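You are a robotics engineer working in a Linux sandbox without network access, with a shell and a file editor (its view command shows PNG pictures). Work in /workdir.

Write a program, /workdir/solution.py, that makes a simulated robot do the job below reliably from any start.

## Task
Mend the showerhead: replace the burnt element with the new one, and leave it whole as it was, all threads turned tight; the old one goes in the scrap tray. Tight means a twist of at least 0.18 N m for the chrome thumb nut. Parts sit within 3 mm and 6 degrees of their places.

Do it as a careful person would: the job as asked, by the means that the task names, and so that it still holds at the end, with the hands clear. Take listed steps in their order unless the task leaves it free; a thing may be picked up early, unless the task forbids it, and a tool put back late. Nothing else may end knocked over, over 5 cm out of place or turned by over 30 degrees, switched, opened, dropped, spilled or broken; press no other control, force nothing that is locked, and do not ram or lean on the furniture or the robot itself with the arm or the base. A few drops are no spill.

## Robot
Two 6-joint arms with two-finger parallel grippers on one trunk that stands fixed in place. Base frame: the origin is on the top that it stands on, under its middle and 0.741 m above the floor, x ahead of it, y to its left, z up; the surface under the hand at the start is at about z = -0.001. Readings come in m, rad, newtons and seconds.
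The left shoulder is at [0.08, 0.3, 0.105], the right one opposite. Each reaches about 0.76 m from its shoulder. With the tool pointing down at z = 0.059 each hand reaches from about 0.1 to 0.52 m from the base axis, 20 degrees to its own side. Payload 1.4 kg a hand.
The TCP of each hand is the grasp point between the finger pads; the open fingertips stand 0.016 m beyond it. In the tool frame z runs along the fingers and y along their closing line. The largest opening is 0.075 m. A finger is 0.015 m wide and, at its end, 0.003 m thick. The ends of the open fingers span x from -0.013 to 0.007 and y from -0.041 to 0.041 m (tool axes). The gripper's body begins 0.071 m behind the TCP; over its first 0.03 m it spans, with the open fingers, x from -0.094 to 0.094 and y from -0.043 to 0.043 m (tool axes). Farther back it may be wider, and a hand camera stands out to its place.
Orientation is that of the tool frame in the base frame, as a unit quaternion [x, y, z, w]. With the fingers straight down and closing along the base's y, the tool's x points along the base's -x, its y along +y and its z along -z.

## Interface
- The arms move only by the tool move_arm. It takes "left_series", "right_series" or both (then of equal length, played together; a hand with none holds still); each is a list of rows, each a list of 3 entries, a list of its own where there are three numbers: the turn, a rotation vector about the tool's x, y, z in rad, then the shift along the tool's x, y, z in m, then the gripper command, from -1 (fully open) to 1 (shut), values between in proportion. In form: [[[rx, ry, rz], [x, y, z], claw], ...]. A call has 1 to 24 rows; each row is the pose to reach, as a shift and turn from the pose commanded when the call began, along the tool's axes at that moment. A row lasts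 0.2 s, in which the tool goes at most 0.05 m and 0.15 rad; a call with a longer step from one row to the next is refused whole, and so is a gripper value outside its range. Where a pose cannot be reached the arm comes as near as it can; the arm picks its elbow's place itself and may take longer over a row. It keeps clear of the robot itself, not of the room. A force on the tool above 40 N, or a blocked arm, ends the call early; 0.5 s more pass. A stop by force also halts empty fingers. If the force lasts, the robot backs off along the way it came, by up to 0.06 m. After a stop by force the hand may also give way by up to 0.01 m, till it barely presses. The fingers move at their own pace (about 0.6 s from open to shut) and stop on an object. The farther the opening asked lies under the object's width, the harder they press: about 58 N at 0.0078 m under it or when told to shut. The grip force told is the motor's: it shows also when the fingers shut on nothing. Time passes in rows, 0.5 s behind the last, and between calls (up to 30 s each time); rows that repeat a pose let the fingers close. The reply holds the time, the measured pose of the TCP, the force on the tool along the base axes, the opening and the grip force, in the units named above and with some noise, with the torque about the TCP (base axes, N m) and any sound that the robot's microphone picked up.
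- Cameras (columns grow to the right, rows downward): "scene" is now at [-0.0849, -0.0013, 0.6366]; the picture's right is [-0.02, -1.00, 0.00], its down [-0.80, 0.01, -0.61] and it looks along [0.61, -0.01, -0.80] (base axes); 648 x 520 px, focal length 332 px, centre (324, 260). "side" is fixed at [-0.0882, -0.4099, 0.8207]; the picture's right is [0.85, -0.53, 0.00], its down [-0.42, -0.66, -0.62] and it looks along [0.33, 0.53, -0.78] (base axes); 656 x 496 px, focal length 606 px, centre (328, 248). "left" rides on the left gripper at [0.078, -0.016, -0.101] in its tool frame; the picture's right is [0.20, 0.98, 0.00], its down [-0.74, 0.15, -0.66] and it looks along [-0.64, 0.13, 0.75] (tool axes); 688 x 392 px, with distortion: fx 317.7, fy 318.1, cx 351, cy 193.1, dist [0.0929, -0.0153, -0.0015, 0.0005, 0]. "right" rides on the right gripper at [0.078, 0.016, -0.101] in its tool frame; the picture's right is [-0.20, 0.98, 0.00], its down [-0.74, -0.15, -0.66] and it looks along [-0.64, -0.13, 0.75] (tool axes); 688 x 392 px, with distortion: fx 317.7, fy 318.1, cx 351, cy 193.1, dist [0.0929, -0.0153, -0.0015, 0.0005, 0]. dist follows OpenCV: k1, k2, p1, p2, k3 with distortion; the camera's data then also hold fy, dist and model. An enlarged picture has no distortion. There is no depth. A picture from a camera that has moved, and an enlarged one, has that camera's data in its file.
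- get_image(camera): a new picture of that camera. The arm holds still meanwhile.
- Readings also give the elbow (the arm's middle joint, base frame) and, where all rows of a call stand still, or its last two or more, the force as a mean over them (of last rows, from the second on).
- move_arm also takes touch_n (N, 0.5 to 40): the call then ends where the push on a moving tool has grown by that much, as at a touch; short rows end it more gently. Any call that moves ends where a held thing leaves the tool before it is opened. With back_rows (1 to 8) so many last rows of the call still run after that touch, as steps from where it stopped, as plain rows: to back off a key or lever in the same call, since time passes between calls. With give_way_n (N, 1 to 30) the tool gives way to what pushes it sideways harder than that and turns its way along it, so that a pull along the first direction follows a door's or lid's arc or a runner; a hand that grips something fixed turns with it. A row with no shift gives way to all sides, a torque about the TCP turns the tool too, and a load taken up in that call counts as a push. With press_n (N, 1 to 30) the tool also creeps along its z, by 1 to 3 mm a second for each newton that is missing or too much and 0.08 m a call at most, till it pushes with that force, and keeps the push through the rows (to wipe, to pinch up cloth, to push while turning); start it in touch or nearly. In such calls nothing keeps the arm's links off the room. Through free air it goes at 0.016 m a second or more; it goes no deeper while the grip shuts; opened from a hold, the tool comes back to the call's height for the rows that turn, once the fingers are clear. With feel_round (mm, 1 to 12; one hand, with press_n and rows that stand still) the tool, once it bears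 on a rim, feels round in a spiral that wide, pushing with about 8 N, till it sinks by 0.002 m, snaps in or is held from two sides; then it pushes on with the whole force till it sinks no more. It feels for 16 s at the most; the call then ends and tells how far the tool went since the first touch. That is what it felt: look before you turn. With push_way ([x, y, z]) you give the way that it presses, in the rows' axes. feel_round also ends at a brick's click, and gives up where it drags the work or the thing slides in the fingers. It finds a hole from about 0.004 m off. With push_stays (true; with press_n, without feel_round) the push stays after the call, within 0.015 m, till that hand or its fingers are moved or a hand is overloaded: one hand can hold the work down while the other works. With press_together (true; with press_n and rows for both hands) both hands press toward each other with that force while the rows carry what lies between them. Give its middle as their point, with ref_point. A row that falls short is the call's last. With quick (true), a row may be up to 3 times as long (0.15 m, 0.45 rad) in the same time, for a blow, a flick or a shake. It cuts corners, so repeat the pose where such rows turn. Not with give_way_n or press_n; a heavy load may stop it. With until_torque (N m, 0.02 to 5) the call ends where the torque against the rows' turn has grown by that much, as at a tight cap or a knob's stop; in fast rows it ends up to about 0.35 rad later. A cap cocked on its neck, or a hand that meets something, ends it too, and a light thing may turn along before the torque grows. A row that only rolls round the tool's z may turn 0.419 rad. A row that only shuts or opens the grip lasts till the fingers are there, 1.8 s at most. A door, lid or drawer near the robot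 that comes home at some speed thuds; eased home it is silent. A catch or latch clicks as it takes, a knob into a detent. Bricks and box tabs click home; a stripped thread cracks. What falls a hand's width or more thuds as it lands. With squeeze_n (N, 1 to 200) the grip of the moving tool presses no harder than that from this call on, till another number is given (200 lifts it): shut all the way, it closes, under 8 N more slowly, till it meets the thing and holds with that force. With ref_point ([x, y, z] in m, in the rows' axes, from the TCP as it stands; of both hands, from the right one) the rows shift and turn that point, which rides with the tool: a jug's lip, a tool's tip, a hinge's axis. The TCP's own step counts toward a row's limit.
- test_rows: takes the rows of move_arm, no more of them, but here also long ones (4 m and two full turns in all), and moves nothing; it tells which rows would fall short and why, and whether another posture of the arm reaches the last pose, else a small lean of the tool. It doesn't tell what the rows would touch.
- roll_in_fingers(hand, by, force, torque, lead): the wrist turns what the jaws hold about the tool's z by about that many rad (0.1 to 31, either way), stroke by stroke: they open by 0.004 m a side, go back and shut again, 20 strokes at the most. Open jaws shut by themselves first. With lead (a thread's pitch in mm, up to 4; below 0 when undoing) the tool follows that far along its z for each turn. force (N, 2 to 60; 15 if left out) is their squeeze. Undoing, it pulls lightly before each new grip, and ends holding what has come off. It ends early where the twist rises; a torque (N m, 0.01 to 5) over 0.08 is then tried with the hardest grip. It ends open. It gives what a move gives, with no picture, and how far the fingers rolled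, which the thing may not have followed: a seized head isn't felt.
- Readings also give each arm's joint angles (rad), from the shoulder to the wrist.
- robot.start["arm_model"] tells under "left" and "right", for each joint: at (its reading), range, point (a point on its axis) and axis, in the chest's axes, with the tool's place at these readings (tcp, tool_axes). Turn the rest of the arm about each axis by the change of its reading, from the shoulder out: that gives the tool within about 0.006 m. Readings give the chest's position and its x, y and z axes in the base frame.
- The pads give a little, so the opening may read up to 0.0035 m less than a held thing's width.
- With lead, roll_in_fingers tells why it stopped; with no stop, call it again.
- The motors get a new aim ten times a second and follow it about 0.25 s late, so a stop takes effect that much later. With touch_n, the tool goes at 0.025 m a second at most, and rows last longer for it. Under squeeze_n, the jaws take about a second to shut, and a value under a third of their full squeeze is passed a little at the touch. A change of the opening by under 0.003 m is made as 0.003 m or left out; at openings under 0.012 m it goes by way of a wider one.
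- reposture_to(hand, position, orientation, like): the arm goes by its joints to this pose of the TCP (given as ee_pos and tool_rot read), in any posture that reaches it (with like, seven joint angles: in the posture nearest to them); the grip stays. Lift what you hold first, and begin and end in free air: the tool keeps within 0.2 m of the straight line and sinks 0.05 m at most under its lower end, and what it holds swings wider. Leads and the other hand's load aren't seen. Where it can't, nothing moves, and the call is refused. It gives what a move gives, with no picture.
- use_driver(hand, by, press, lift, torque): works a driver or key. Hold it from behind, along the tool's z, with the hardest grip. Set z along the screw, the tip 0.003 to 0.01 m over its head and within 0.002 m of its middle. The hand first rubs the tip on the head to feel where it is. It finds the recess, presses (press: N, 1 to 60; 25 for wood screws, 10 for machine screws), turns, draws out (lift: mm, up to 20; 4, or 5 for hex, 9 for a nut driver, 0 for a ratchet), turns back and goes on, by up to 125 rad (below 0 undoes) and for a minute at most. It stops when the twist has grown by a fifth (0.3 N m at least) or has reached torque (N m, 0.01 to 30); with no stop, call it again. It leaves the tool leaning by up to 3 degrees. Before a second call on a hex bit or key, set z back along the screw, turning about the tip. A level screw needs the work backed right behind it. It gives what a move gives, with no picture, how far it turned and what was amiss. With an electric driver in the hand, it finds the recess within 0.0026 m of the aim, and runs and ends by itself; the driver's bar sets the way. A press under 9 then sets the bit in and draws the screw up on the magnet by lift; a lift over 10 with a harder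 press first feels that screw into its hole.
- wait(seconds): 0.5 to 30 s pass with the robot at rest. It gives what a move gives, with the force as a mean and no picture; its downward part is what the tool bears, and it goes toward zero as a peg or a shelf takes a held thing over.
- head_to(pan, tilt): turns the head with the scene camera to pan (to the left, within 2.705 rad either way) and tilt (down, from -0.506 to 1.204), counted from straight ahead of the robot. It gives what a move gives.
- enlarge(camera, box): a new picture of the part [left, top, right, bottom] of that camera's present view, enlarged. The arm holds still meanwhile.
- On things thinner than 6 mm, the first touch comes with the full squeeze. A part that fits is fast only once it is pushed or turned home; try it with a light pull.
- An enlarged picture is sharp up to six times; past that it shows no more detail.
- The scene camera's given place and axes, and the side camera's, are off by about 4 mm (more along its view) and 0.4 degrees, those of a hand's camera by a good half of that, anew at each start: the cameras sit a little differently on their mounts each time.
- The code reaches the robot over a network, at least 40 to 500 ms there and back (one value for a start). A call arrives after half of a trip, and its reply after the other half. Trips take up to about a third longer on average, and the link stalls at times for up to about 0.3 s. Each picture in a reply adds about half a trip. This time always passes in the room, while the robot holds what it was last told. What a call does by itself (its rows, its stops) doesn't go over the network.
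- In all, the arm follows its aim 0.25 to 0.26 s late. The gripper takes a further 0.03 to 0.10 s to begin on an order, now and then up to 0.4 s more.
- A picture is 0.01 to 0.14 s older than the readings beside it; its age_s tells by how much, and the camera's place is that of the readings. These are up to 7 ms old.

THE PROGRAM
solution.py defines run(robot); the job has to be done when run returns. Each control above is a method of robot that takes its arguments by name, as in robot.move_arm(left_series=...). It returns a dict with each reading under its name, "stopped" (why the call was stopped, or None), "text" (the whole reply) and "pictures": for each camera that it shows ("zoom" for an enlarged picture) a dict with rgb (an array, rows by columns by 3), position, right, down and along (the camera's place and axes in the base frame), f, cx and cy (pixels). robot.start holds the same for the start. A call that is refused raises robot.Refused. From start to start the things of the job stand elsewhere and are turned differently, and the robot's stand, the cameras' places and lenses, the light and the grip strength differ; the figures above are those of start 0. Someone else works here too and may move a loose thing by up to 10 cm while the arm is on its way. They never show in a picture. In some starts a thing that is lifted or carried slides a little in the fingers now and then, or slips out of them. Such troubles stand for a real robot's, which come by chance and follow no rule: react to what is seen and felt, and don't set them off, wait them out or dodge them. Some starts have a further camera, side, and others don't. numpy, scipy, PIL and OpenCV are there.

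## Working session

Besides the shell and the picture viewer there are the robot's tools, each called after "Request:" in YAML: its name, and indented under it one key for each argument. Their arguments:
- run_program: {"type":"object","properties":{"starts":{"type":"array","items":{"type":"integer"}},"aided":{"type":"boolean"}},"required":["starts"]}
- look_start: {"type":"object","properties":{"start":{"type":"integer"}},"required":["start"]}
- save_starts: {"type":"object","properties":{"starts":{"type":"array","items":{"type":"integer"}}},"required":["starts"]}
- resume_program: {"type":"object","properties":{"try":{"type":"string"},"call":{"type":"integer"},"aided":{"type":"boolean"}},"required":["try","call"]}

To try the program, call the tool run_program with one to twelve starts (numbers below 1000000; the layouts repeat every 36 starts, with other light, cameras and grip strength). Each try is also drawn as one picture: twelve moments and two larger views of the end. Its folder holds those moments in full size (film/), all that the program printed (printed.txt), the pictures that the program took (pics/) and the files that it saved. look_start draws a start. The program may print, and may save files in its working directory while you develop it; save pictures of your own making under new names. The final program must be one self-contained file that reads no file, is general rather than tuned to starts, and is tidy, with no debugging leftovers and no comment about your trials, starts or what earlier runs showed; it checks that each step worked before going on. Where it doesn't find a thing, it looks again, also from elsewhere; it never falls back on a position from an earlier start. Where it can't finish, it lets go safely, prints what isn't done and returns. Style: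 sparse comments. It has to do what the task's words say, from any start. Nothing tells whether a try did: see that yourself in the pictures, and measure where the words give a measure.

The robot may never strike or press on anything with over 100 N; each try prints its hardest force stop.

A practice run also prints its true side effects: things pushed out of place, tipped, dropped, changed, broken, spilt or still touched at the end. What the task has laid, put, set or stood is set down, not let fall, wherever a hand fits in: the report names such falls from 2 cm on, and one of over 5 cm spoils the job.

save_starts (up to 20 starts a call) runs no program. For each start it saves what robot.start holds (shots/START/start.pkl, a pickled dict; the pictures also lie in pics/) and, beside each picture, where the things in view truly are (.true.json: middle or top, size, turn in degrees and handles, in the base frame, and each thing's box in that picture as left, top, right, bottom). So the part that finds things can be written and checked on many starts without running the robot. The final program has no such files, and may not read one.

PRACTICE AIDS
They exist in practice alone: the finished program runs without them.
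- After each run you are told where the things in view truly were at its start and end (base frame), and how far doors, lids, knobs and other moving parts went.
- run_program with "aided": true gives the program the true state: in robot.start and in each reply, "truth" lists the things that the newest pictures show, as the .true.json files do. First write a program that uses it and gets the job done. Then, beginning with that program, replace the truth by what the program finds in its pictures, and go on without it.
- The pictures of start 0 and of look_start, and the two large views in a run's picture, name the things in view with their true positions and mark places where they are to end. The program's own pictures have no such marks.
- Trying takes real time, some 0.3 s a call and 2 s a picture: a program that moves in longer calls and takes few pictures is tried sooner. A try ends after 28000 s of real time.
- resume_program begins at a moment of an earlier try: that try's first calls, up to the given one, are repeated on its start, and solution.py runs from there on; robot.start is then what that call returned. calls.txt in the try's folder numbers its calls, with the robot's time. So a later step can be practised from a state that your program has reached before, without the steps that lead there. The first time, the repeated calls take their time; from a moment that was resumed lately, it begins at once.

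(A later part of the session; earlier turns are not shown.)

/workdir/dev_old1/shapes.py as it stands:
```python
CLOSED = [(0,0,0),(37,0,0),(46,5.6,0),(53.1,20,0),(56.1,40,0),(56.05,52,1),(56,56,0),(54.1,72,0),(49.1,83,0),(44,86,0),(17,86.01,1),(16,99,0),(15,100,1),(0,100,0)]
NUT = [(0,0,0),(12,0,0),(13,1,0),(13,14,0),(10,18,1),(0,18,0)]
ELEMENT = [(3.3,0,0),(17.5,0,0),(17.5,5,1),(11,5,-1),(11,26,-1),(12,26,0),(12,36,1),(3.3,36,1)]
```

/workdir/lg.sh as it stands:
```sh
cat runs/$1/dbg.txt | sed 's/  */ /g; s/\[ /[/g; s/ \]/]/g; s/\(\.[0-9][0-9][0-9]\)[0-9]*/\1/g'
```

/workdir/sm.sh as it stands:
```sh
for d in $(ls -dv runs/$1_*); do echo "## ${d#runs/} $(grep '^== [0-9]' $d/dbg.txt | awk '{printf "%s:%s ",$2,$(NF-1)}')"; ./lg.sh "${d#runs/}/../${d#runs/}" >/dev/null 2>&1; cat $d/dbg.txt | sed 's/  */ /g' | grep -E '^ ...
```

```bash
cd /workdir; ./sm.sh 029
```

```text
## 029_start0 0:0 1:67 2:69 3:76 4:264 5:298 6:361 7:445 8:541 9:585 10:624 11:859 
stance [-84. -84. 0. 6. 20. -80. 29. 48. 17.]
MOVED 469 new element [0.284, 0.291, 0.021] [0.242, 0.325, 0.021] 0
TROUBLE 472 put_on Trouble('the fingers missed the new element'
STOP 837 stopped in row 16 (left hand): the torque grew by the amount asked [0.3665, 0.0348, 0.1215] [0.3709, -0.0509, 0.0345]
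== DONE 873
## 029_start1 0:0 1:59 2:61 
TROUBLE 349 present_pipe Trouble('the showerhead is out of reach'
TROUBLE 639 present_pipe Trouble('the showerhead is out of reach'
TROUBLE 929 present_pipe Trouble('the showerhead is out of reach'
TROUBLE 1219 present_pipe Trouble('the showerhead is out of reach'
TROUBLE 1509 present_pipe Trouble('the showerhead is out of reach'
== FAIL Traceback (most recent call last):
## 029_start2 0:0 1:67 2:69 3:861 4:1050 5:1084 6:1123 7:1202 8:1275 9:1321 10:1357 11:1585 
stance [-176. -117. 0. -27. 20. -113. -4. 49. 17.]
TROUBLE 452 present_pipe Trouble('the thumb nut cannot be made out on the head'
stance [-176. -117. 0. -27. 20. -113. -4. 49. 17.]
MOVED 852 shower head body [0.286, -0.009, 0.053] [0.307, -0.03, 0.053] 0
STOP 1563 stopped in row 17 (left hand): the torque grew by the amount asked [0.3283, 0.0007, 0.1181] [0.2883, -0.0808, 0.0318]
TROUBLE 1601 leave Trouble('the thumb nut cannot be made out on the head'
TROUBLE 1612 leave Trouble('the thumb nut cannot be made out on the head'
TROUBLE 1622 leave Trouble('the thumb nut cannot be made out on the head'
MOVED 1643 shower head body [0.312, -0.031, 0.053] [0.295, -0.009, 0.053] 0
== DONE 1652
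## 029_start3 0:0 1:61 2:63 
TROUBLE 343 present_pipe Trouble('the showerhead is out of reach'
TROUBLE 625 present_pipe Trouble('the showerhead is out of reach'
TROUBLE 907 present_pipe Trouble('the showerhead is out of reach'
TROUBLE 1189 present_pipe Trouble('the showerhead is out of reach'
TROUBLE 1471 present_pipe Trouble('the showerhead is out of reach'
== FAIL Traceback (most recent call last):
## 029_start4 0:0 1:68 2:70 3:146 4:354 5:387 
stance [-135. -126. 0. -36. 25. -116. -13. 40. 17.]
TROUBLE 392 take_off Trouble('there is no room to lay the heating chamber'
TROUBLE 396 take_off Trouble('there is no room to lay the heating chamber'
TROUBLE 399 take_off Trouble('there is no room to lay the heating chamber'
TROUBLE 402 take_off Trouble('there is no room to lay the heating chamber'
TROUBLE 405 take_off Trouble('there is no room to lay the heating chamber'
== FAIL Traceback (most recent call last):
## 029_start5 0:0 1:61 2:63 
TROUBLE 243 present_pipe Trouble('the showerhead is out of reach'
TROUBLE 425 present_pipe Trouble('the showerhead is out of reach'
TROUBLE 607 present_pipe Trouble('the showerhead is out of reach'
TROUBLE 789 present_pipe Trouble('the showerhead is out of reach'
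TROUBLE 971 present_pipe Trouble('the showerhead is out of reach'
== FAIL Traceback (most recent call last):
## 029_start7 0:0 1:69 2:71 3:78 4:273 5:304 6:343 7:424 8:488 9:529 10:568 11:760 
stance [-111. -111. 0. -21. 25. -107. 2. 41. 17.]
STOP 739 stopped in row 18 (left hand): the torque grew by the amount asked [0.3865, -0.0119, 0.1125] [0.3514, -0.0954, 0.0318]
== DONE 773
## 029_start9 0:0 1:69 2:71 3:78 4:272 5:303 6:341 7:418 8:490 9:525 10:563 11:762 
stance [-101. -101. 0. -11. 20. -97. 12. 59. 17.]
STOP 738 stopped in row 16 (left hand): the torque grew by the amount asked [0.2557, 0.0233, 0.1155] [0.2409, -0.0642, 0.0298]
== DONE 775
```

```bash
cd /workdir && ls && wc -l dev/*.py && cat mk.sh sm.sh lg.sh
```

```text
dev
dev_old1
dev_old2
ed.py
lg.sh
mk.sh
mont.py
pics
runs
shots
showviews.py
sm.sh
solution.py
start0
tmp
   321 dev/arm.py
   109 dev/base.py
    48 dev/cal.py
    18 dev/e1.py
    37 dev/e10.py
    38 dev/e11.py
    23 dev/e12.py
    33 dev/e13.py
    36 dev/e14.py
    36 dev/e15.py
    43 dev/e16.py
    49 dev/e17.py
    54 dev/e18.py
    43 dev/e19.py
    29 dev/e2.py
    18 dev/e20.py
    22 dev/e3.py
    15 dev/e4.py
    11 dev/e5.py
    13 dev/e6.py
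    25 dev/e7.py
    22 dev/e8.py
    23 dev/e9.py
    42 dev/hooks.py
    17 dev/hooks0.py
   760 dev/job.py
    70 dev/scene.py
    39 dev/shapes.py
    65 dev/util.py
   219 dev/vis.py
  2278 total
cd /workdir; cat dev/vis.py dev/shapes.py dev/scene.py dev/arm.py dev/job.py dev/hooks.py > solution.py; echo "RESUME='${1:+/workdir/runs/$1.pkl}'" >> solution.py; python -c "import solution"
for d in $(ls -dv runs/$1_*); do echo "## ${d#runs/} $(grep '^== [0-9]' $d/dbg.txt | awk '{printf "%s:%s ",$2,$(NF-1)}')"; ./lg.sh "${d#runs/}/../${d#runs/}" >/dev/null 2>&1; cat $d/dbg.txt | sed 's/  */ /g' | grep -E '^(== [DF]|TROUBLE|STOP|SHORT|MOVED|HEARD|stance|.*Error)' | grep -vE 'HEARD [0-9]* (pop|snap)$' | sed 's/) body:.*//; s/; the commanded pose is now the measured one//; s/\(DONE [0-9]*\).*/\1/' | cut -c1-${2:-130}; done
cat runs/$1/dbg.txt | sed 's/  */ /g; s/\[ /[/g; s/ \]/]/g; s/\(\.[0-9][0-9][0-9]\)[0-9]*/\1/g'
```

```bash
cd /workdir && cat dev/job.py
```

```text
class Job:
    """The right hand steadies the head by its pipe and takes the scrap away; the left hand does the rest."""

    def __init__(self, robot):
        self.link = Link(robot)
        self.troubles = (Trouble, robot.Refused)
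        self.arms = self.left, self.right = Arm(self.link, 'left'), Arm(self.link, 'right')
        self.cameras = []
        self.foot, self.axis, self.yaw, self.table = None, UP, None, 0.0
        self.stack = [OLD, CHAMBER, PLATE, NUT]
        self.lies = {}
        self.stance = {}
        self.steadied = self.loose = False
        self.turned = 0.0

    # Moving about

    def clear_height(self, arm):
        return self.table + STUD_TIP + 14 * MM + max(arm.part.grip if arm.part else 0, 16 * MM)

    def rise(self, arm):
        p = arm.aim()[0]
        if p[2] < self.clear_height(arm) - 3 * MM:
            arm.move(np.r_[p[:2], self.clear_height(arm)], pace=(12 if arm.part else 20) * MM, free=False)

    def travel(self, arm, p, R):
        self.rise(arm)
        above = np.r_[p[:2], max(p[2], self.clear_height(arm))]
        arm.move(above, R, (22 if arm.part else 30) * MM)
        if above[2] > p[2]:
            arm.move(p, R, 15 * MM)

    def park(self, arm):
        heading = np.sign(arm.base[1])
        pose = arm.base + 0.27 * level(heading) + 0.18 * UP, hand_axes(heading, 0.5)
        if np.linalg.norm(arm.aim()[0] - pose[0]) > 0.04:
            self.travel(arm, *pose)
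            arm.reposture(*pose)

    def approach(self, arm, part, foot, tilt):
        """Hand orientation for gripping a part at foot without touching the others, or None."""
        things = [(at, other.shape) for other, at in self.lies.items() if other is not part]
        things.append((self.foot, head_shape(self.stack)))
        grip = foot + part.grip * UP
        for offset in sorted(np.arange(-8, 9) * 0.2, key=abs):
            R = hand_axes(arm.heading(foot) + offset, tilt)
            sides = np.outer([-1, 1], R[:, 1]) * (part.opening / 2 - 8 * MM)
            lowest = [grip + R @ (arm.eye - arm.PAD) - 32 * MM * UP, *(foot + sides)]
            if (all(apart(p, at) > shape.radius + 25 * MM or p[2] > at[2] + shape.height
                    for p in lowest for at, shape in things) and arm.can_visit((grip + 50 * MM * UP, R), (grip, R))):
                return R
        return None

    # Finding things

    def scan(self, shape, near, least):
        """Places where the shape seems to stand, nearest first, by the fixed cameras and then by the hands'."""
        tiles = [np.array([x, y, self.table]) for x in (0.17, 0.3, 0.43) for y in np.arange(-0.39, 0.6, 0.13)]
        tiles = [np.r_[near[:2], self.table]] + sorted(tiles, key=lambda tile: apart(tile, near))
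        for camera in self.cameras + [None]:
            for tile in tiles if camera is self.cameras[0] else tiles[:8]:
                eye = camera or self.lookout(tile)
                if eye:
                    view = eye.look(tile + shape.height / 2 * UP, 0.085 + 1.3 * shape.radius)
                    foot, score = view.standing(shape, tile, 0.08, 8 * MM)
                    if score > least and apart(foot, tile) < 0.11:
                        yield foot

    def lookout(self, point):
        """Turn a free hand's camera toward the point."""
        arm = self.left if point[1] > -0.1 or self.steadied else self.right
        heading = np.clip(arm.heading(point), -1, 1)
        pose = arm.base + 0.21 * level(heading) + 0.17 * UP, hand_axes(heading, 0.2)
        if arm.part or not arm.can_visit(pose):
            return None
        self.travel(arm, *pose)
        return arm

    def locate_head(self):
        """Find the head and its pipe from afar."""
        shape = head_shape(self.stack)
        near = (self.left.base + self.right.base) / 2 + [0.24, 0, 0] if self.foot is None else self.foot
        for guess in self.scan(shape, near, 0.42):
            for camera in self.cameras:
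                view = camera.look(guess + 0.05 * UP, 0.125)
                foot, score = view.standing(shape, guess, 20 * MM, 8 * MM)
                yaw, sure = pipe_yaw(view, foot)
                note('head', foot * 1000, round(score, 2), np.degrees(yaw).round(1), round(sure, 2), tr('body'))
                if score > 0.42 and sure > 0.4:
                    if self.stance:
                        foot = view.on_level(view.pixels(foot), self.table)
                    self.foot, self.axis, self.yaw = foot, UP, yaw
                    return
        raise Trouble('the showerhead was not found')

    def survey(self):
        """Plan of the table, and the parts tray and scrap tray on it."""
        for camera in self.cameras:
            plan = Plan(camera.look(self.foot, 1.0), self.table)
            trays = plan.tray(PARTS_TRAY, -1), plan.tray(SCRAP_TRAY, 1)
            yield plan, trays

    def calibrate(self):
        """Fit both arms' joint offsets and sag to their cameras' views of the head."""
        shape, middle, seen = head_shape(self.stack), 70 * MM, []
        prior = np.r_[np.tile([0.03, 0.02, 0.02, 0.05, 0.05, 0.05, 0.002, 0.01], 2), [4 * MM] * 3]

        def misfit(x):
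            self.left.error, self.right.error, shift = np.split(x * prior, [8, 16])
            rows = [x]
            for arm, q, centre, axis in seen:
                spin, offset = arm.correction(q)
                rows += [(spin @ centre + offset - self.foot - middle * UP - shift) / (0.7 * MM), (spin @ axis)[:2] / 0.005]
            return np.concatenate(rows)

        best = np.zeros(19)
        misfit(best)
        for arm in self.arms:
            inward, count = np.sign(arm.base[1]), 0
            for offset, distance, height, tilt in ((0.01, 0.19, 0.245, 0.49), (0.5, 0.21, 0.15, 0.8), (0.45, 0.14, 0.21, 0.4),
                                                   (-0.4, 0.15, 0.21, 0.45), (0.01, 0.125, 0.22, 0.3)):
                for wider in np.arange(0, 1, 0.2):
                    heading = arm.heading(self.foot) + inward * (offset + np.sign(offset) * wider)
                    R = hand_axes(heading, tilt + wider / 4)
                    p = self.foot - distance * (1 + wider / 3) * level(heading) + height * UP - R @ (arm.eye - arm.PAD)
                    if arm.can_visit((p, R)):
                        break
                else:
                    continue
                arm.move(p, R)
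                picture, q = arm.picture(self.foot + 0.06 * UP, 0.075), arm.joints()
                spin, shift = arm.correction(q)
                play = 20 * MM if count else 50 * MM
                foot, axis, score = View(picture, spin, shift).search(shape, self.foot, UP, play, 0.08,
                                                                      np.arange(-2, 3) * play / 4)
                note(arm.side, 'cal', round(wider, 1), ((foot - self.foot) * 1000).round(1), np.degrees(axis[:2]).round(1), round(score, 2))
                if score > 0.42:
                    seen.append((arm, q, (foot + middle * axis - shift) @ spin, axis @ spin))
                    best, count = least_squares(misfit, best).x, count + 1
                    misfit(best)
            self.park(arm)
            if count < 3:
                raise Trouble(f'the {arm.side} camera did not find the showerhead')
        note('cal', (best * prior * 1000).round(1), abs(misfit(best)[19:]).max())
        before = self.foot
        self.locate_head()
        if apart(before, self.foot) > 3 * MM:
            raise Trouble('the showerhead moved')
        for camera in self.cameras:
            foot, score = camera.look(self.foot + 0.05 * UP, 0.125).standing(shape, self.foot, 25 * MM, 8 * MM)
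            if score > 0.42:
                camera.shift += before + (best * prior)[16:] - foot
        self.foot = before + (best * prior)[16:]
        self.table = self.foot[2]

    def get_ready(self):
        self.link.call('head_to', pan=0.0, tilt=1.0)
        for arm in self.arms:
            if not self.cameras:
                arm.reposture(arm.base + [0.3, 0, 0.17], hand_axes(0, 0.4))
            arm.fingers(arm.OPEN)
            self.park(arm)
            if not arm.find_mount():
                self.lookout(arm.base + [1, 0, 0])
                arm.find_mount()
                self.park(arm)
        self.cameras = [Camera(self.link, name) for name in ('scene', 'side') if name in self.link.robot.start['pictures']]
        self.locate_head()
        self.calibrate()

    def inspect(self, arm):
        """Measure the head closely. Returns how far its top part stands above its seat, or None if that is not there."""
        heading, tilt = self.stance[arm]
        R, shape = hand_axes(heading, tilt), head_shape(self.stack)
        for attempt in range(3):
            top = np.r_[self.foot[:2], self.clear_height(arm)]
            places = [top - back * level(heading) for back in np.arange(0.2 * tilt - 0.04 + 0.015 * attempt, 0, -0.01)]
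            self.travel(arm, next((p for p in places if arm.suits(p, R)), top), R)
            view = arm.look(self.foot + 0.075 * UP, 0.065)
            foot, axis, score = view.search(shape, self.foot, UP, 15 * MM, 0.03, np.arange(-8, 9, 4) * MM)
            keep('inspect', view)
            if score > 0.35:
                break
            note('inspect failed', score)
            if attempt == 0 and not self.steadied:
                self.park(arm)
                self.locate_head()
        else:
            return None
        self.foot, self.axis = foot, axis
        if not self.stack:
            note('inspect', (foot * 1000).round(1), np.degrees(axis[:2]).round(1), round(score, 2))
            return 0.0
        part = self.stack[-1]
        fits = [view.fit(part.shape, foot + (part.seat + h * MM) * axis, axis, 0.6 * MM, 0.01, 4) for h in range(8)]
        at, _, sure = max(fits, key=lambda fit: fit[2])
        note('inspect', (foot * 1000).round(1), np.degrees(axis[:2]).round(1), round(score, 2), part.name, round(((at - foot) @ axis - part.seat) * 1000, 1), round(sure, 2), tr(part.name))
        return (at - foot) @ axis - part.seat if sure > 0.37 else None

    def on_stud(self, arm, part):
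        """Check a part that was last known at the head; one that is not on the stud is noted as lying nearby."""
        if arm.part is part or apart(self.lies.get(part, self.foot), self.foot) > 0.07:
            return False
        below = [other for other in self.stack if other is not part]
        last = self.lies.pop(part, np.r_[self.foot[:2], self.table])
        self.stack = below + [part]
        if self.inspect(arm) is None:
            self.stack, self.lies[part] = below, last
        return part in self.stack

    def guesses(self, arm, part):
        if apart(self.lies[part], self.foot) > 0.07:
            yield self.lies[part]
        self.park(arm)
        for foot in self.scan(part.shape, self.lies[part], 0.38):
            if all(apart(foot, at) > 25 * MM for other, at in self.lies.items() if other is not part):
                yield foot

    def find(self, arm, part):
        """Look closely at a loose part. Returns its foot and a hand orientation to grip it with."""
        for foot in self.guesses(arm, part):
            R = self.approach(arm, part, foot, self.stance[arm][1])
            if R is None:
                note('no approach', foot)
                continue
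            above = foot + (part.grip + 50 * MM) * UP
            steeper = [turn(angle * R[:, 1]) @ R for angle in np.arange(self.stance[arm][1] - 0.14, 0, -0.07)]
            self.travel(arm, above, next((S for S in steeper if arm.can_visit((above, S))), R))
            view = arm.look(foot + part.shape.height / 2 * UP, part.shape.radius + 30 * MM)
            found, score = view.standing(part.shape, foot, 30 * MM, 5 * MM)
            keep('find', view)
            note('find', (found * 1000).round(1), ((found - foot) * 1000).round(1), round(score, 2), tr(part.name))
            if score > 0.35:
                self.lies[part] = found
                return found, R
        raise Trouble(f'the {part.name} was not found')

    def free_spot(self, part):
        """A bare, flat place for the part that leaves room for those still to come off."""
        arm, tilt = self.left, self.stance[self.left][1]
        self.park(arm)
        for plan, trays in self.survey():
            room, points = plan.room([tray for tray in trays if tray])
            reach, side = apart(points, arm.base), points[..., 1] - self.foot[1]
            room = np.minimum(room, apart(points, self.foot) - 0.085)
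            room[(reach < 0.24) | (reach > 0.43) | (side < 0.05) | (points[..., 0] < 0.22)] = 0
            for other, at in self.lies.items():
                if other is not part:
                    room = np.minimum(room, apart(points, at) - max(other.shape.radius, other.opening / 2) - 5 * MM)
            for other in (PLATE, CHAMBER, part):
                if other is part or other in self.stack and NEW not in self.stack:
                    size = max(other.shape.radius, other.opening / 2)
                    merit = np.minimum(room - size, 30 * MM) - 0.04 * abs(reach - 0.3) - 0.02 * side
                    if other is part:
                        break
                    room = np.minimum(room, apart(points, points.reshape(-1, 3)[merit.argmax()]) - size - 5 * MM)
            for _ in range(5):
                best = np.unravel_index(merit.argmax(), merit.shape)
                R = self.approach(arm, part, points[best], tilt) if room[best] > size + 5 * MM else None
                note('spot', points[best], room[best] - size)
                if R is not None:
                    return points[best], R
                merit[apart(points, points[best]) < 0.04] = -1
        raise Trouble(f'there is no room to lay the {part.name}')

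    # Handling parts

    def grasp(self, arm, part, foot, R):
        grip = foot + part.grip * UP
        arm.fingers(part.opening)
        arm.move(grip + (part.shape.height - part.grip + 20 * MM) * UP, R, 15 * MM)
        arm.trim(3 * MM)
        arm.move(grip, R, 6 * MM)
        self.pinch(arm, part)

    def pinch(self, arm, part, tolerance=1.2 * MM):
        if np.linalg.norm(arm.pose()[0] - arm.aim()[0]) > 11 * MM:
            raise Trouble(f'the fingers are hindered at the {part.name}')
        arm.trim(tolerance, tries=6)
        arm.fingers(0, part.squeeze)
        note('pinch', st(arm), tr(part.name))
        if not arm.grips(part.width):
            raise Trouble(f'the fingers missed the {part.name}')

    def lift(self, arm, part):
        arm.part, arm.burden = part, part.weight
        self.lies.pop(part, None)
        if part in self.stack:
            self.stack.remove(part)
        self.rise(arm)
        if apart(arm.aim()[0], self.foot) < 20 * MM:
            arm.trim(2.5 * MM, tries=4)
        note('lift', st(arm), tr(part.name))
        if not arm.grips(part.width):
            raise Trouble(f'the {part.name} slipped out')

    def let_go(self, arm, opening):
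        """Ease off before opening, so that the hand does not spring."""
< truncated lines 301-424 >
...ef steady(self):
        arm = self.right
        if self.steadied:
            return
        self.park(self.left)
        self.park(arm)
        self.locate_head()
        above, grip = self.pipe_poses(self.yaw)
        arm.fingers(56 * MM)
        self.travel(arm, *above)
        arm.move(*grip, 8 * MM)
        note('pipe', st(arm))
        if np.linalg.norm(arm.pose()[0] - grip[0]) > 11 * MM:
            raise Trouble('the fingers are hindered at the pipe')
        arm.trim(1.5 * MM)
        arm.fingers(0, HARDEST)
        note('pipe', st(arm), tr('body'))
        if not arm.grips(PIPE_WIDTH):
            raise Trouble('the fingers missed the pipe')
        self.steadied = True

    def unsteady(self):
        if self.steadied:
            self.park(self.left)
            self.steadied = False
            self.let_go(self.right, 56 * MM)
            self.right.move(self.right.aim()[0] + 20 * MM * level(self.yaw) + 45 * MM * UP, pace=12 * MM)

    # The nut

    def stroke(self, height, start, end):
        """Grip the nut, which stands this far above its seat, and give the hand's pose for the end of the turn."""
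        arm, tilt = self.left, self.stance[self.left][1]
        foot = self.foot + (NUT.seat + np.clip(height, 0, 6 * MM)) * self.axis
        grip = foot + NUT.grip * UP
        if arm.width == 0:
            self.let_go(arm, NUT.opening)
            arm.move(grip, hand_axes(start, tilt))
            self.pinch(arm, NUT, 2 * MM)
        else:
            self.grasp(arm, NUT, foot, hand_axes(start, tilt))
        return grip + (end - start) * LEAD * UP, hand_axes(end, tilt)

    def nut_height(self):
        if self.left.width == 0:
            self.let_go(self.left, NUT.opening)
        height = self.inspect(self.left)
        if height is None:
            raise Trouble('the thumb nut cannot be made out on the head')
        return height

    def unscrew(self):
        low, high = self.sweep(*self.stance[self.left])
        for _ in range(8):
            height = self.nut_height()
            for count in range(1, 8):
                self.left.move(*self.stroke(height, low, high), free=False)
                note('  un', st(self.left), tr('nut', 'body'))
                height += (high - low) * LEAD
                if (count == 7 or height > 5.5 * MM) and self.comes_away(NUT):
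                    return
        raise Trouble('the thumb nut does not come off')

    def tighten(self, end):
        """Turn in small steps till the nut is tight or the fingers slip. Returns the greatest twist."""
        arm, twists = self.left, []
        for pose in between(arm.aim(), end, 1, 0.09):
            arm.move(*pose, free=False)
            twists.append(arm.read('torque')[2])
            note('  tw', twists[-1], np.degrees(turn_between(pose[1], arm.pose()[1])[2]).round(1), arm.read('grip_width') * 1000, (TRUTH['chrome thumb nut']['yaw'] - TRUTH['shower head body']['yaw']) % 360 if TRUTH else '')
            if twists[-1] > 0.33 or sum(twist > 0.16 for twist in twists) > 8:
                break
        return max(twists)

    def screw_down(self):
        arm = self.left
        low, high = self.sweep(*self.stance[arm])
        for _ in range(8):
            height = self.nut_height()
            for _ in range(7):
                end = self.stroke(height, high, low)
                try:
                    arm.move(*end, free=False, until_torque=0.12)
                    height -= (high - low) * LEAD
                    snug = arm.read('torque')[2] > 0.15 or height < -1 * MM
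                except Stopped:
                    snug = True
                note('  on', st(self.left), tr('nut', 'body'))
                if snug:
                    height = self.nut_height()
                    if self.tighten(self.stroke(height, high, low)) > 0.24:
                        if height > 2 * MM:
                            raise Trouble('the thumb nut binds before it is down')
                        return
        raise Trouble('the thumb nut does not tighten')

    # The steps

    def find_new_element(self):
        near = next((trays[0][0] for _, trays in self.survey() if trays[0]), self.foot)
        for foot in self.scan(NEW.shape, near, 0.45):
            self.lies[NEW] = foot
            note('new', foot * 1000, tr('new'))
            return
        raise Trouble('the new element was not found')

    def pull_free(self, part):
        """Draw the gripped part out of its push fit, and leave it just above its seat."""
        arm = self.left
        arm.fingers(0, HARDEST)
        start, self.link.heard = arm.pose()[0], ''
        for force in range(4, 38, 2):
            self.bear(force)
            note('  pull', force, st(arm), tr(part.name, 'body'))
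            if 'pop' in self.link.heard or arm.pose()[0][2] > start[2] + 20 * MM:
                arm.goal = arm.reach(start + 8 * MM * UP, arm.aim()[1], arm.goal)
                self.bear(0)
                return
        self.bear(0)
        raise Trouble(f'the {part.name} does not come out')

    def grasp_on_stud(self, arm, part):
        self.grasp(arm, part, self.foot + (part.seat + part.grip) * self.axis - part.grip * UP, hand_axes(*self.stance[arm]))

    def fetch(self, arm, part):
        if arm.part is not part:
            self.grasp(arm, part, *self.find(arm, part))
            self.lift(arm, part)

    def take_off(self, part):
        arm = self.left
        self.steady()
        spot = self.free_spot(part)
        if self.on_stud(arm, part):
            if part is NUT:
                self.unscrew()
            else:
                self.grasp_on_stud(arm, part)
                if not self.comes_away(part) and not self.comes_away(part):
                    self.pull_free(part)
            self.lift(arm, part)
        self.fetch(arm, part)
        self.lay(arm, *spot)

    def loosen_element(self):
        self.steady()
        if self.on_stud(self.left, OLD):
            self.grasp_on_stud(self.left, OLD)
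            self.pull_free(OLD)
            self.let_go(self.left, OLD.opening)
        self.loose = True

    def scrap_tray(self):
        self.park(self.right)
        for _ in range(2):
            for plan, (_, tray) in self.survey():
                if tray:
                    return tray
        raise Trouble('the scrap tray was not found')

    def scrap_element(self):
        arm = self.right
        if not self.loose:
            self.loosen_element()
        self.unsteady()
        if self.on_stud(arm, OLD):
            self.grasp_on_stud(arm, OLD)
            start = arm.aim()[0]
            arm.move(start + 25 * MM * UP, pace=6 * MM, free=False)
            foot, _, score = arm.look(self.foot + 0.06 * UP, 0.065).search(head_shape([]), self.foot, UP, 25 * MM, 0.1)
            note('stayed', (foot - self.foot) * 1000, score)
            if score > 0.25 and foot[2] > self.foot[2] + 8 * MM:
                arm.move(start, pace=6 * MM, free=False)
                self.loose = False
                raise Trouble('the burnt element still sits fast')
            self.lift(arm, OLD)
        self.fetch(arm, OLD)
        middle, yaw, size = self.scrap_tray()
        grip, R = self.pipe_poses(self.yaw)[1]
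        eye = grip + R @ (arm.eye - arm.PAD) + 10 * MM * level(self.yaw)
        spots = [middle + turn(yaw * UP) @ [x, y, TRAY_FLOOR] for x in np.arange(-4, 5) * 0.01 for y in (-0.015, 0, 0.015)]
        spots.sort(key=lambda spot: apart(spot, middle) - 5 * min(apart(spot, eye), 0.065)
                   - 2 * min(apart(spot, arm.base), 0.22))
        for spot in spots:
            R = self.approach(arm, OLD, spot, self.stance[arm][1])
            if R is not None:
                break
        else:
            raise Trouble('the scrap tray is out of reach')
        self.lay(arm, spot, R)
        middle, yaw, size = self.scrap_tray()
        foot, score = self.cameras[0].look(spot, 0.08).standing(OLD.shape, spot, 0.04, 5 * MM)
        note('scrap', spot, foot, score, Plan.beyond(foot - middle, size, yaw), tr('burnt', 'scrap'))
        if Plan.beyond((foot if score > 0.38 else self.lies[OLD]) - middle, size, yaw) > -OLD.shape.radius:
            raise Trouble('the burnt element is not in the scrap tray')

    def aligner(self, part):
        """Measure the held part. Returns the hand's pose as a function of where the part's foot is to be."""
        arm = self.left
        p, R = arm.pose()
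        upright = R @ hand_axes(0, self.stance[arm][1])[2]
        foot = p - part.grip * upright
        view = arm.look(foot + part.shape.height / 2 * upright, 1.35 * max(part.shape.radius, 22 * MM))
        keep('held', view)
        found, axis, score = max((view.search(part.shape, p - part.grip * axis, axis, 6 * MM, 0.05, np.arange(-4, 5, 2) * MM)
                                  for axis in turn(np.outer([0, -0.15, 0.15], R[:, 1])) @ upright), key=lambda r: r[2])
        note('held', ((found + part.grip * axis - p) @ R * 1000).round(1), np.degrees(np.cross(upright, axis) @ R).round(1), round(score, 2), tr(part.name))
        if score < 0.25:
            found, axis = foot, upright
        spin = hand_axes(*self.stance[arm]) @ R.T
        spin = turn(np.cross(spin @ axis, self.axis)) @ spin

        def pose(height, shift=0.0, angle=0.0):
            whole = turn(angle * self.axis) @ spin
            return self.foot + height * self.axis + shift + whole @ (p - found), whole @ R

        return pose

    def thread_on(self, part):
        """Bring the held part's hole over the stud and peck round it till the part sinks."""
        arm, entry = self.left, STUD_TIP - part.hole
        heading = self.stance[arm][0]
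        ring = [3 * MM * level(heading + angle) for angle in np.radians([0, 180, 60, 240, 120, 300])]
        self.travel(arm, np.r_[self.foot[:2], self.clear_height(arm)], hand_axes(*self.stance[arm]))
        for shift in [0 * UP] * 2 + ring + [1.7 * turn(UP / 2) @ shift for shift in ring]:
            pose = self.aligner(part)
            arm.move(*pose(entry + 9 * MM, shift), 8 * MM)
            arm.move(*pose(entry + 4 * MM, shift), 3 * MM)
            arm.trim(0.7 * MM, (part.hole - part.grip) * UP)
            held_up = arm.move(*pose(entry - 8 * MM, shift), 2 * MM, free=False)
            note('peck', shift * 1000, st(arm), tr(part.name))
            if part is not NUT and held_up < 6.5 * MM:
                held_up = arm.move(*pose(entry - 14 * MM, shift), 2 * MM, free=False) - 3 * MM
            if held_up < 5.5 * MM:
                return lambda height, angle=0.0: pose(height, shift, angle)
            arm.move(*pose(entry + 9 * MM, shift), 5 * MM, free=False)
        self.lay(arm, *self.free_spot(part))
        raise Trouble(f'the {part.name} does not go onto the stud')

    def start_nut(self):
        arm = self.left
        heading, tilt = self.stance[arm]
        for _ in range(5):
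            pose = self.thread_on(NUT)
            angles = np.linspace(0, self.sweep(heading, tilt)[0] - heading, 15)[1:]
            arm.follow(arm.route([pose(STUD_TIP - 8 * MM, angle) for angle in angles]), free=False)
            note('start', st(arm), tr('nut'))
            if not self.comes_away(NUT):
                return
        raise Trouble('the thumb nut does not take the thread')

    def press_home(self):
        arm = self.left
        arm.goal = arm.joints()
        arm.fingers(0, HARDEST)
        for force in range(8, 38, 3):
            if 'snap' in self.link.heard:
                break
            self.bear(-force)
            note('  press', force, st(arm), tr('new'))
        self.bear(0)
        if 'snap' not in self.link.heard and self.comes_away(NEW):
            arm.move(arm.aim()[0] - 12 * MM * UP, free=False)
            raise Trouble('the new element does not snap home')

    def put_on(self, part):
        arm = self.left
        self.steady()
        self.link.heard = ''
        if not self.on_stud(arm, part):
            if not arm.part and self.inspect(arm) is None:
                raise Trouble('the showerhead cannot be made out')
            self.fetch(arm, part)
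            if part is NUT:
                self.start_nut()
            else:
                pose = self.thread_on(part)
                arm.move(*pose(part.seat + 10 * MM), 5 * MM, free=False)
                held_up = arm.move(*pose(part.seat - 5 * MM), 3 * MM, free=False)
                note('seat', st(arm), tr(part.name))
            arm.part = None
            self.stack.append(part)
        elif part is NEW:
            self.grasp_on_stud(arm, part)
        if part is NEW:
            self.press_home()
        if part is NUT:
            self.screw_down()
        self.let_go(arm, part.opening)
        height = self.inspect(arm)
        if height is None or height > 2 * MM:
            raise Trouble(f'the {part.name} does not sit in its place')

    def leave(self):
        self.unsteady()
        for arm in self.arms:
            self.park(arm)
        self.locate_head()
        self.turn_head(self.yaw - self.turned, 0.15)

    def recover(self):
        """Take stock after a mishap and free the hands that hold nothing."""
        if self.right.burden < 0:
            self.right.burden = 0.0
            self.right.play([self.right.goal + self.right.drag(self.right.goal).mean(0)] * 2)
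        self.steadied = self.steadied and self.right.grips(PIPE_WIDTH)
        for arm in self.arms:
            part = arm.part
            if part and arm.grips(part.width) or arm is self.right and self.steadied:
                continue
            if part and apart(arm.pose()[0], self.foot) < 12 * MM:
                self.stack.append(part)
            elif part:
                self.lies[part] = np.r_[arm.pose()[0][:2], self.table + TRAY_FLOOR / 2]
            self.let_go(arm, min(max(arm.width, arm.read('grip_width') + 20 * MM), arm.OPEN))
            self.rise(arm)

    def persist(self, step, *arguments):
        seen = []
        for tries_left in range(4, -1, -1):
            try:
                return step(*arguments)
            except self.troubles as trouble:
                note('TROUBLE', NCALL[0], step.__name__, repr(trouble), tr(''))
                seen.append(str(trouble))
                if not tries_left or seen.count(seen[-1]) > 1 and 'not found' in seen[-1]:
                    raise
                self.recover()

    def steps(self):
        return [('finding the showerhead', self.get_ready),
                ('finding the new element', self.find_new_element),
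                ('turning the pipe to hand', self.present_pipe),
                *[(f'taking off the {part.name}', self.take_off, part) for part in (NUT, PLATE, CHAMBER)],
                ('scrapping the burnt element', self.scrap_element),
                *[(f'fitting the {part.name}', self.put_on, part) for part in (NEW, CHAMBER, PLATE, NUT)],
                ('leaving the showerhead as it stood', self.leave)]
```

```bash
cd /workdir && sed -n 296,428p dev/job.py
```

```text
        if not arm.grips(part.width):
            raise Trouble(f'the {part.name} slipped out')

    def let_go(self, arm, opening):
        """Ease off before opening, so that the hand does not spring."""
        if np.linalg.norm(arm.pose()[0] - arm.aim()[0]) > 3.5 * MM or abs(arm.burden) > 1:
            arm.goal, arm.burden = arm.joints(), 0.0
            arm.play([arm.goal + arm.drag(arm.goal).mean(0)] * 2)
        arm.part, arm.burden = None, 0.0
        arm.fingers(opening)

    def lay(self, arm, spot, R):
        """Lower the held part till the surface bears it."""
        part = arm.part
        grip = spot + part.grip * UP
        self.travel(arm, grip + 20 * MM * UP, R)
        if not arm.trim(3 * MM, tries=4) and arm.pose()[0][2] > grip[2] + 27 * MM:
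            raise Trouble(f'something lies where the {part.name} was to go')
        for height in np.arange(12, -30, -4) * MM:
            before = arm.pose()[0][2]
            held_up = arm.move(grip + height * UP, R, 2 * MM, free=False)
            note('  down', round(height * 1000), round(held_up * 1000, 1), tr(part.name))
            if held_up > 5 * MM and before - arm.pose()[0][2] < 1.5 * MM:
                break
        else:
            raise Trouble(f'nothing bears the {part.name}')
        self.lies[part] = arm.pose()[0] - part.grip * UP
        self.let_go(arm, part.opening)
        self.rise(arm)
        note('laid', (self.lies[part] * 1000).round(1), tr(part.name))

    def bear(self, force):
        """Pull up or push down with the left hand, while the right one holds the head against a pull."""
        series = {}
        for arm, burden in ((self.left, force), (self.right, min(4 - force, 0))):
            for arm.burden in np.linspace(burden, arm.burden, 3):
                lead = arm.goal + arm.drag(arm.goal).mean(0)
                if arm.unhindered([lead]):
                    break
            poses = between(arm.sent, arm.chain(lead)[:2], 1, np.pi, 2 if force else 8)
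            series[arm] = poses + poses[-1:]
        self.link.move(series)

    def comes_away(self, part):
        """Try the gripped part with a light pull; a fast one is eased back."""
        arm = self.left
        arm.burden = part.weight
        aim, start = arm.aim()[0], arm.pose()[0][2]
        for lift in (6 * MM, 14 * MM):
            short = -arm.move(np.r_[aim[:2], start + lift], pace=3 * MM, free=False)
            note('  tug', lift, round(short * 1000, 1))
            if short > 2 * MM + 0.25 * lift:
                arm.burden = 0.0
                arm.move(aim, pace=6 * MM, free=False)
                return False
        return True

    # Steadying the head

    def pipe_poses(self, yaw):
        R = hand_axes(yaw + np.pi, np.pi / 4)
        grip = np.r_[self.foot[:2], self.table + PIPE_HEIGHT + MM] + 81 * MM * level(yaw)
        return (grip + 20 * MM * level(yaw) + 45 * MM * UP, R), (grip, R)

    def choose_stance(self):
        """Choose how the hands stand at the head. Returns the pipe's direction that this needs."""
        def cost(option):
            yaw, tilt, skew = option
            return abs(wrap(yaw - self.yaw)) + 3 * max(wrap(yaw + 1.45), 0) + 0.8 * tilt + skew

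        yaws = np.r_[np.arange(-2.6, -1.1, 0.08), np.clip(self.yaw, -2.6, -1.1)]
        for yaw, tilt, skew in sorted(itertools.product(yaws, (0.35, 0.44, 0.52, 0.6), (0, 0.15, 0.3)), key=cost):
            heading = yaw + np.pi / 2 - skew
            R = hand_axes(heading, tilt)
            if (all(self.right.suits(*self.pipe_poses(yaw + off)[1]) for off in (-0.07, 0.07))
                    and self.left.can_visit((self.foot + 0.182 * UP, R), (self.foot + 0.07 * UP, R), burdens=(-30, 30))
                    and np.ptp(self.sweep(heading, tilt)) > 1.1
                    and all(self.right.can_visit(*self.pipe_poses(yaw + off), burdens=[-22]) for off in (-0.07, 0.07))):
                self.stance[self.left] = heading, tilt
                break
        else:
            raise Trouble('the showerhead is out of reach')
        heading = self.right.heading(self.foot)
        tilts = [t for t in (0.3, 0.4, 0.5) if self.right.suits(self.foot + 0.165 * UP, hand_axes(heading, t))]
        self.stance[self.right] = heading, min(tilts, default=0.6)
        note('stance', np.degrees([self.yaw, yaw, skew, *self.stance[self.left], *self.sweep(*self.stance[self.left]), *self.stance[self.right]]).round())
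        return yaw

    def sweep(self, heading, tilt):
        """The lowest and highest heading between which the left hand can turn the nut."""
        ends = []
        for offsets in (-np.arange(0.1, 1.55, 0.1), np.arange(0.1, 0.45, 0.1)):
            ends.append(heading)
            for offset in offsets:
                if not all(self.left.suits(self.foot + h * UP, hand_axes(heading + offset, tilt)) for h in (0.11, 0.135)):
                    break
                ends[-1] = heading + offset
        return ends

    def turn_head(self, yaw, tolerance):
        """Turn the closed head on the table by its nut."""
        arm = self.left
        for _ in range(6):
            before, change = self.yaw, wrap(yaw - self.yaw)
            if abs(change) < tolerance:
                return
            if self.inspect(arm) is None:
                raise Trouble('the thumb nut cannot be made out on the head')
            heading, tilt = self.stance[arm]
            low, high = self.sweep(heading, tilt)
            change = np.clip(change, low - high, high - low)
            start = (low + high - change) / 2
            self.grasp(arm, NUT, self.foot + NUT.seat * self.axis, hand_axes(start, tilt))
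            arm.move(arm.aim()[0], hand_axes(start + change, tilt), free=False)
            note('turned', st(arm), tr('nut', 'body'))
            self.let_go(arm, NUT.opening)
            self.park(arm)
            self.locate_head()
            self.turned += wrap(self.yaw - before)
        raise Trouble('the showerhead does not turn')

    def present_pipe(self):
        for arm in self.arms:
            self.park(arm)
        if self.stance:
            self.locate_head()
        self.turn_head(self.choose_stance(), 0.07)

    def steady(self):
        arm = self.right
        if self.steadied:
            return
        self.park(self.left)
```

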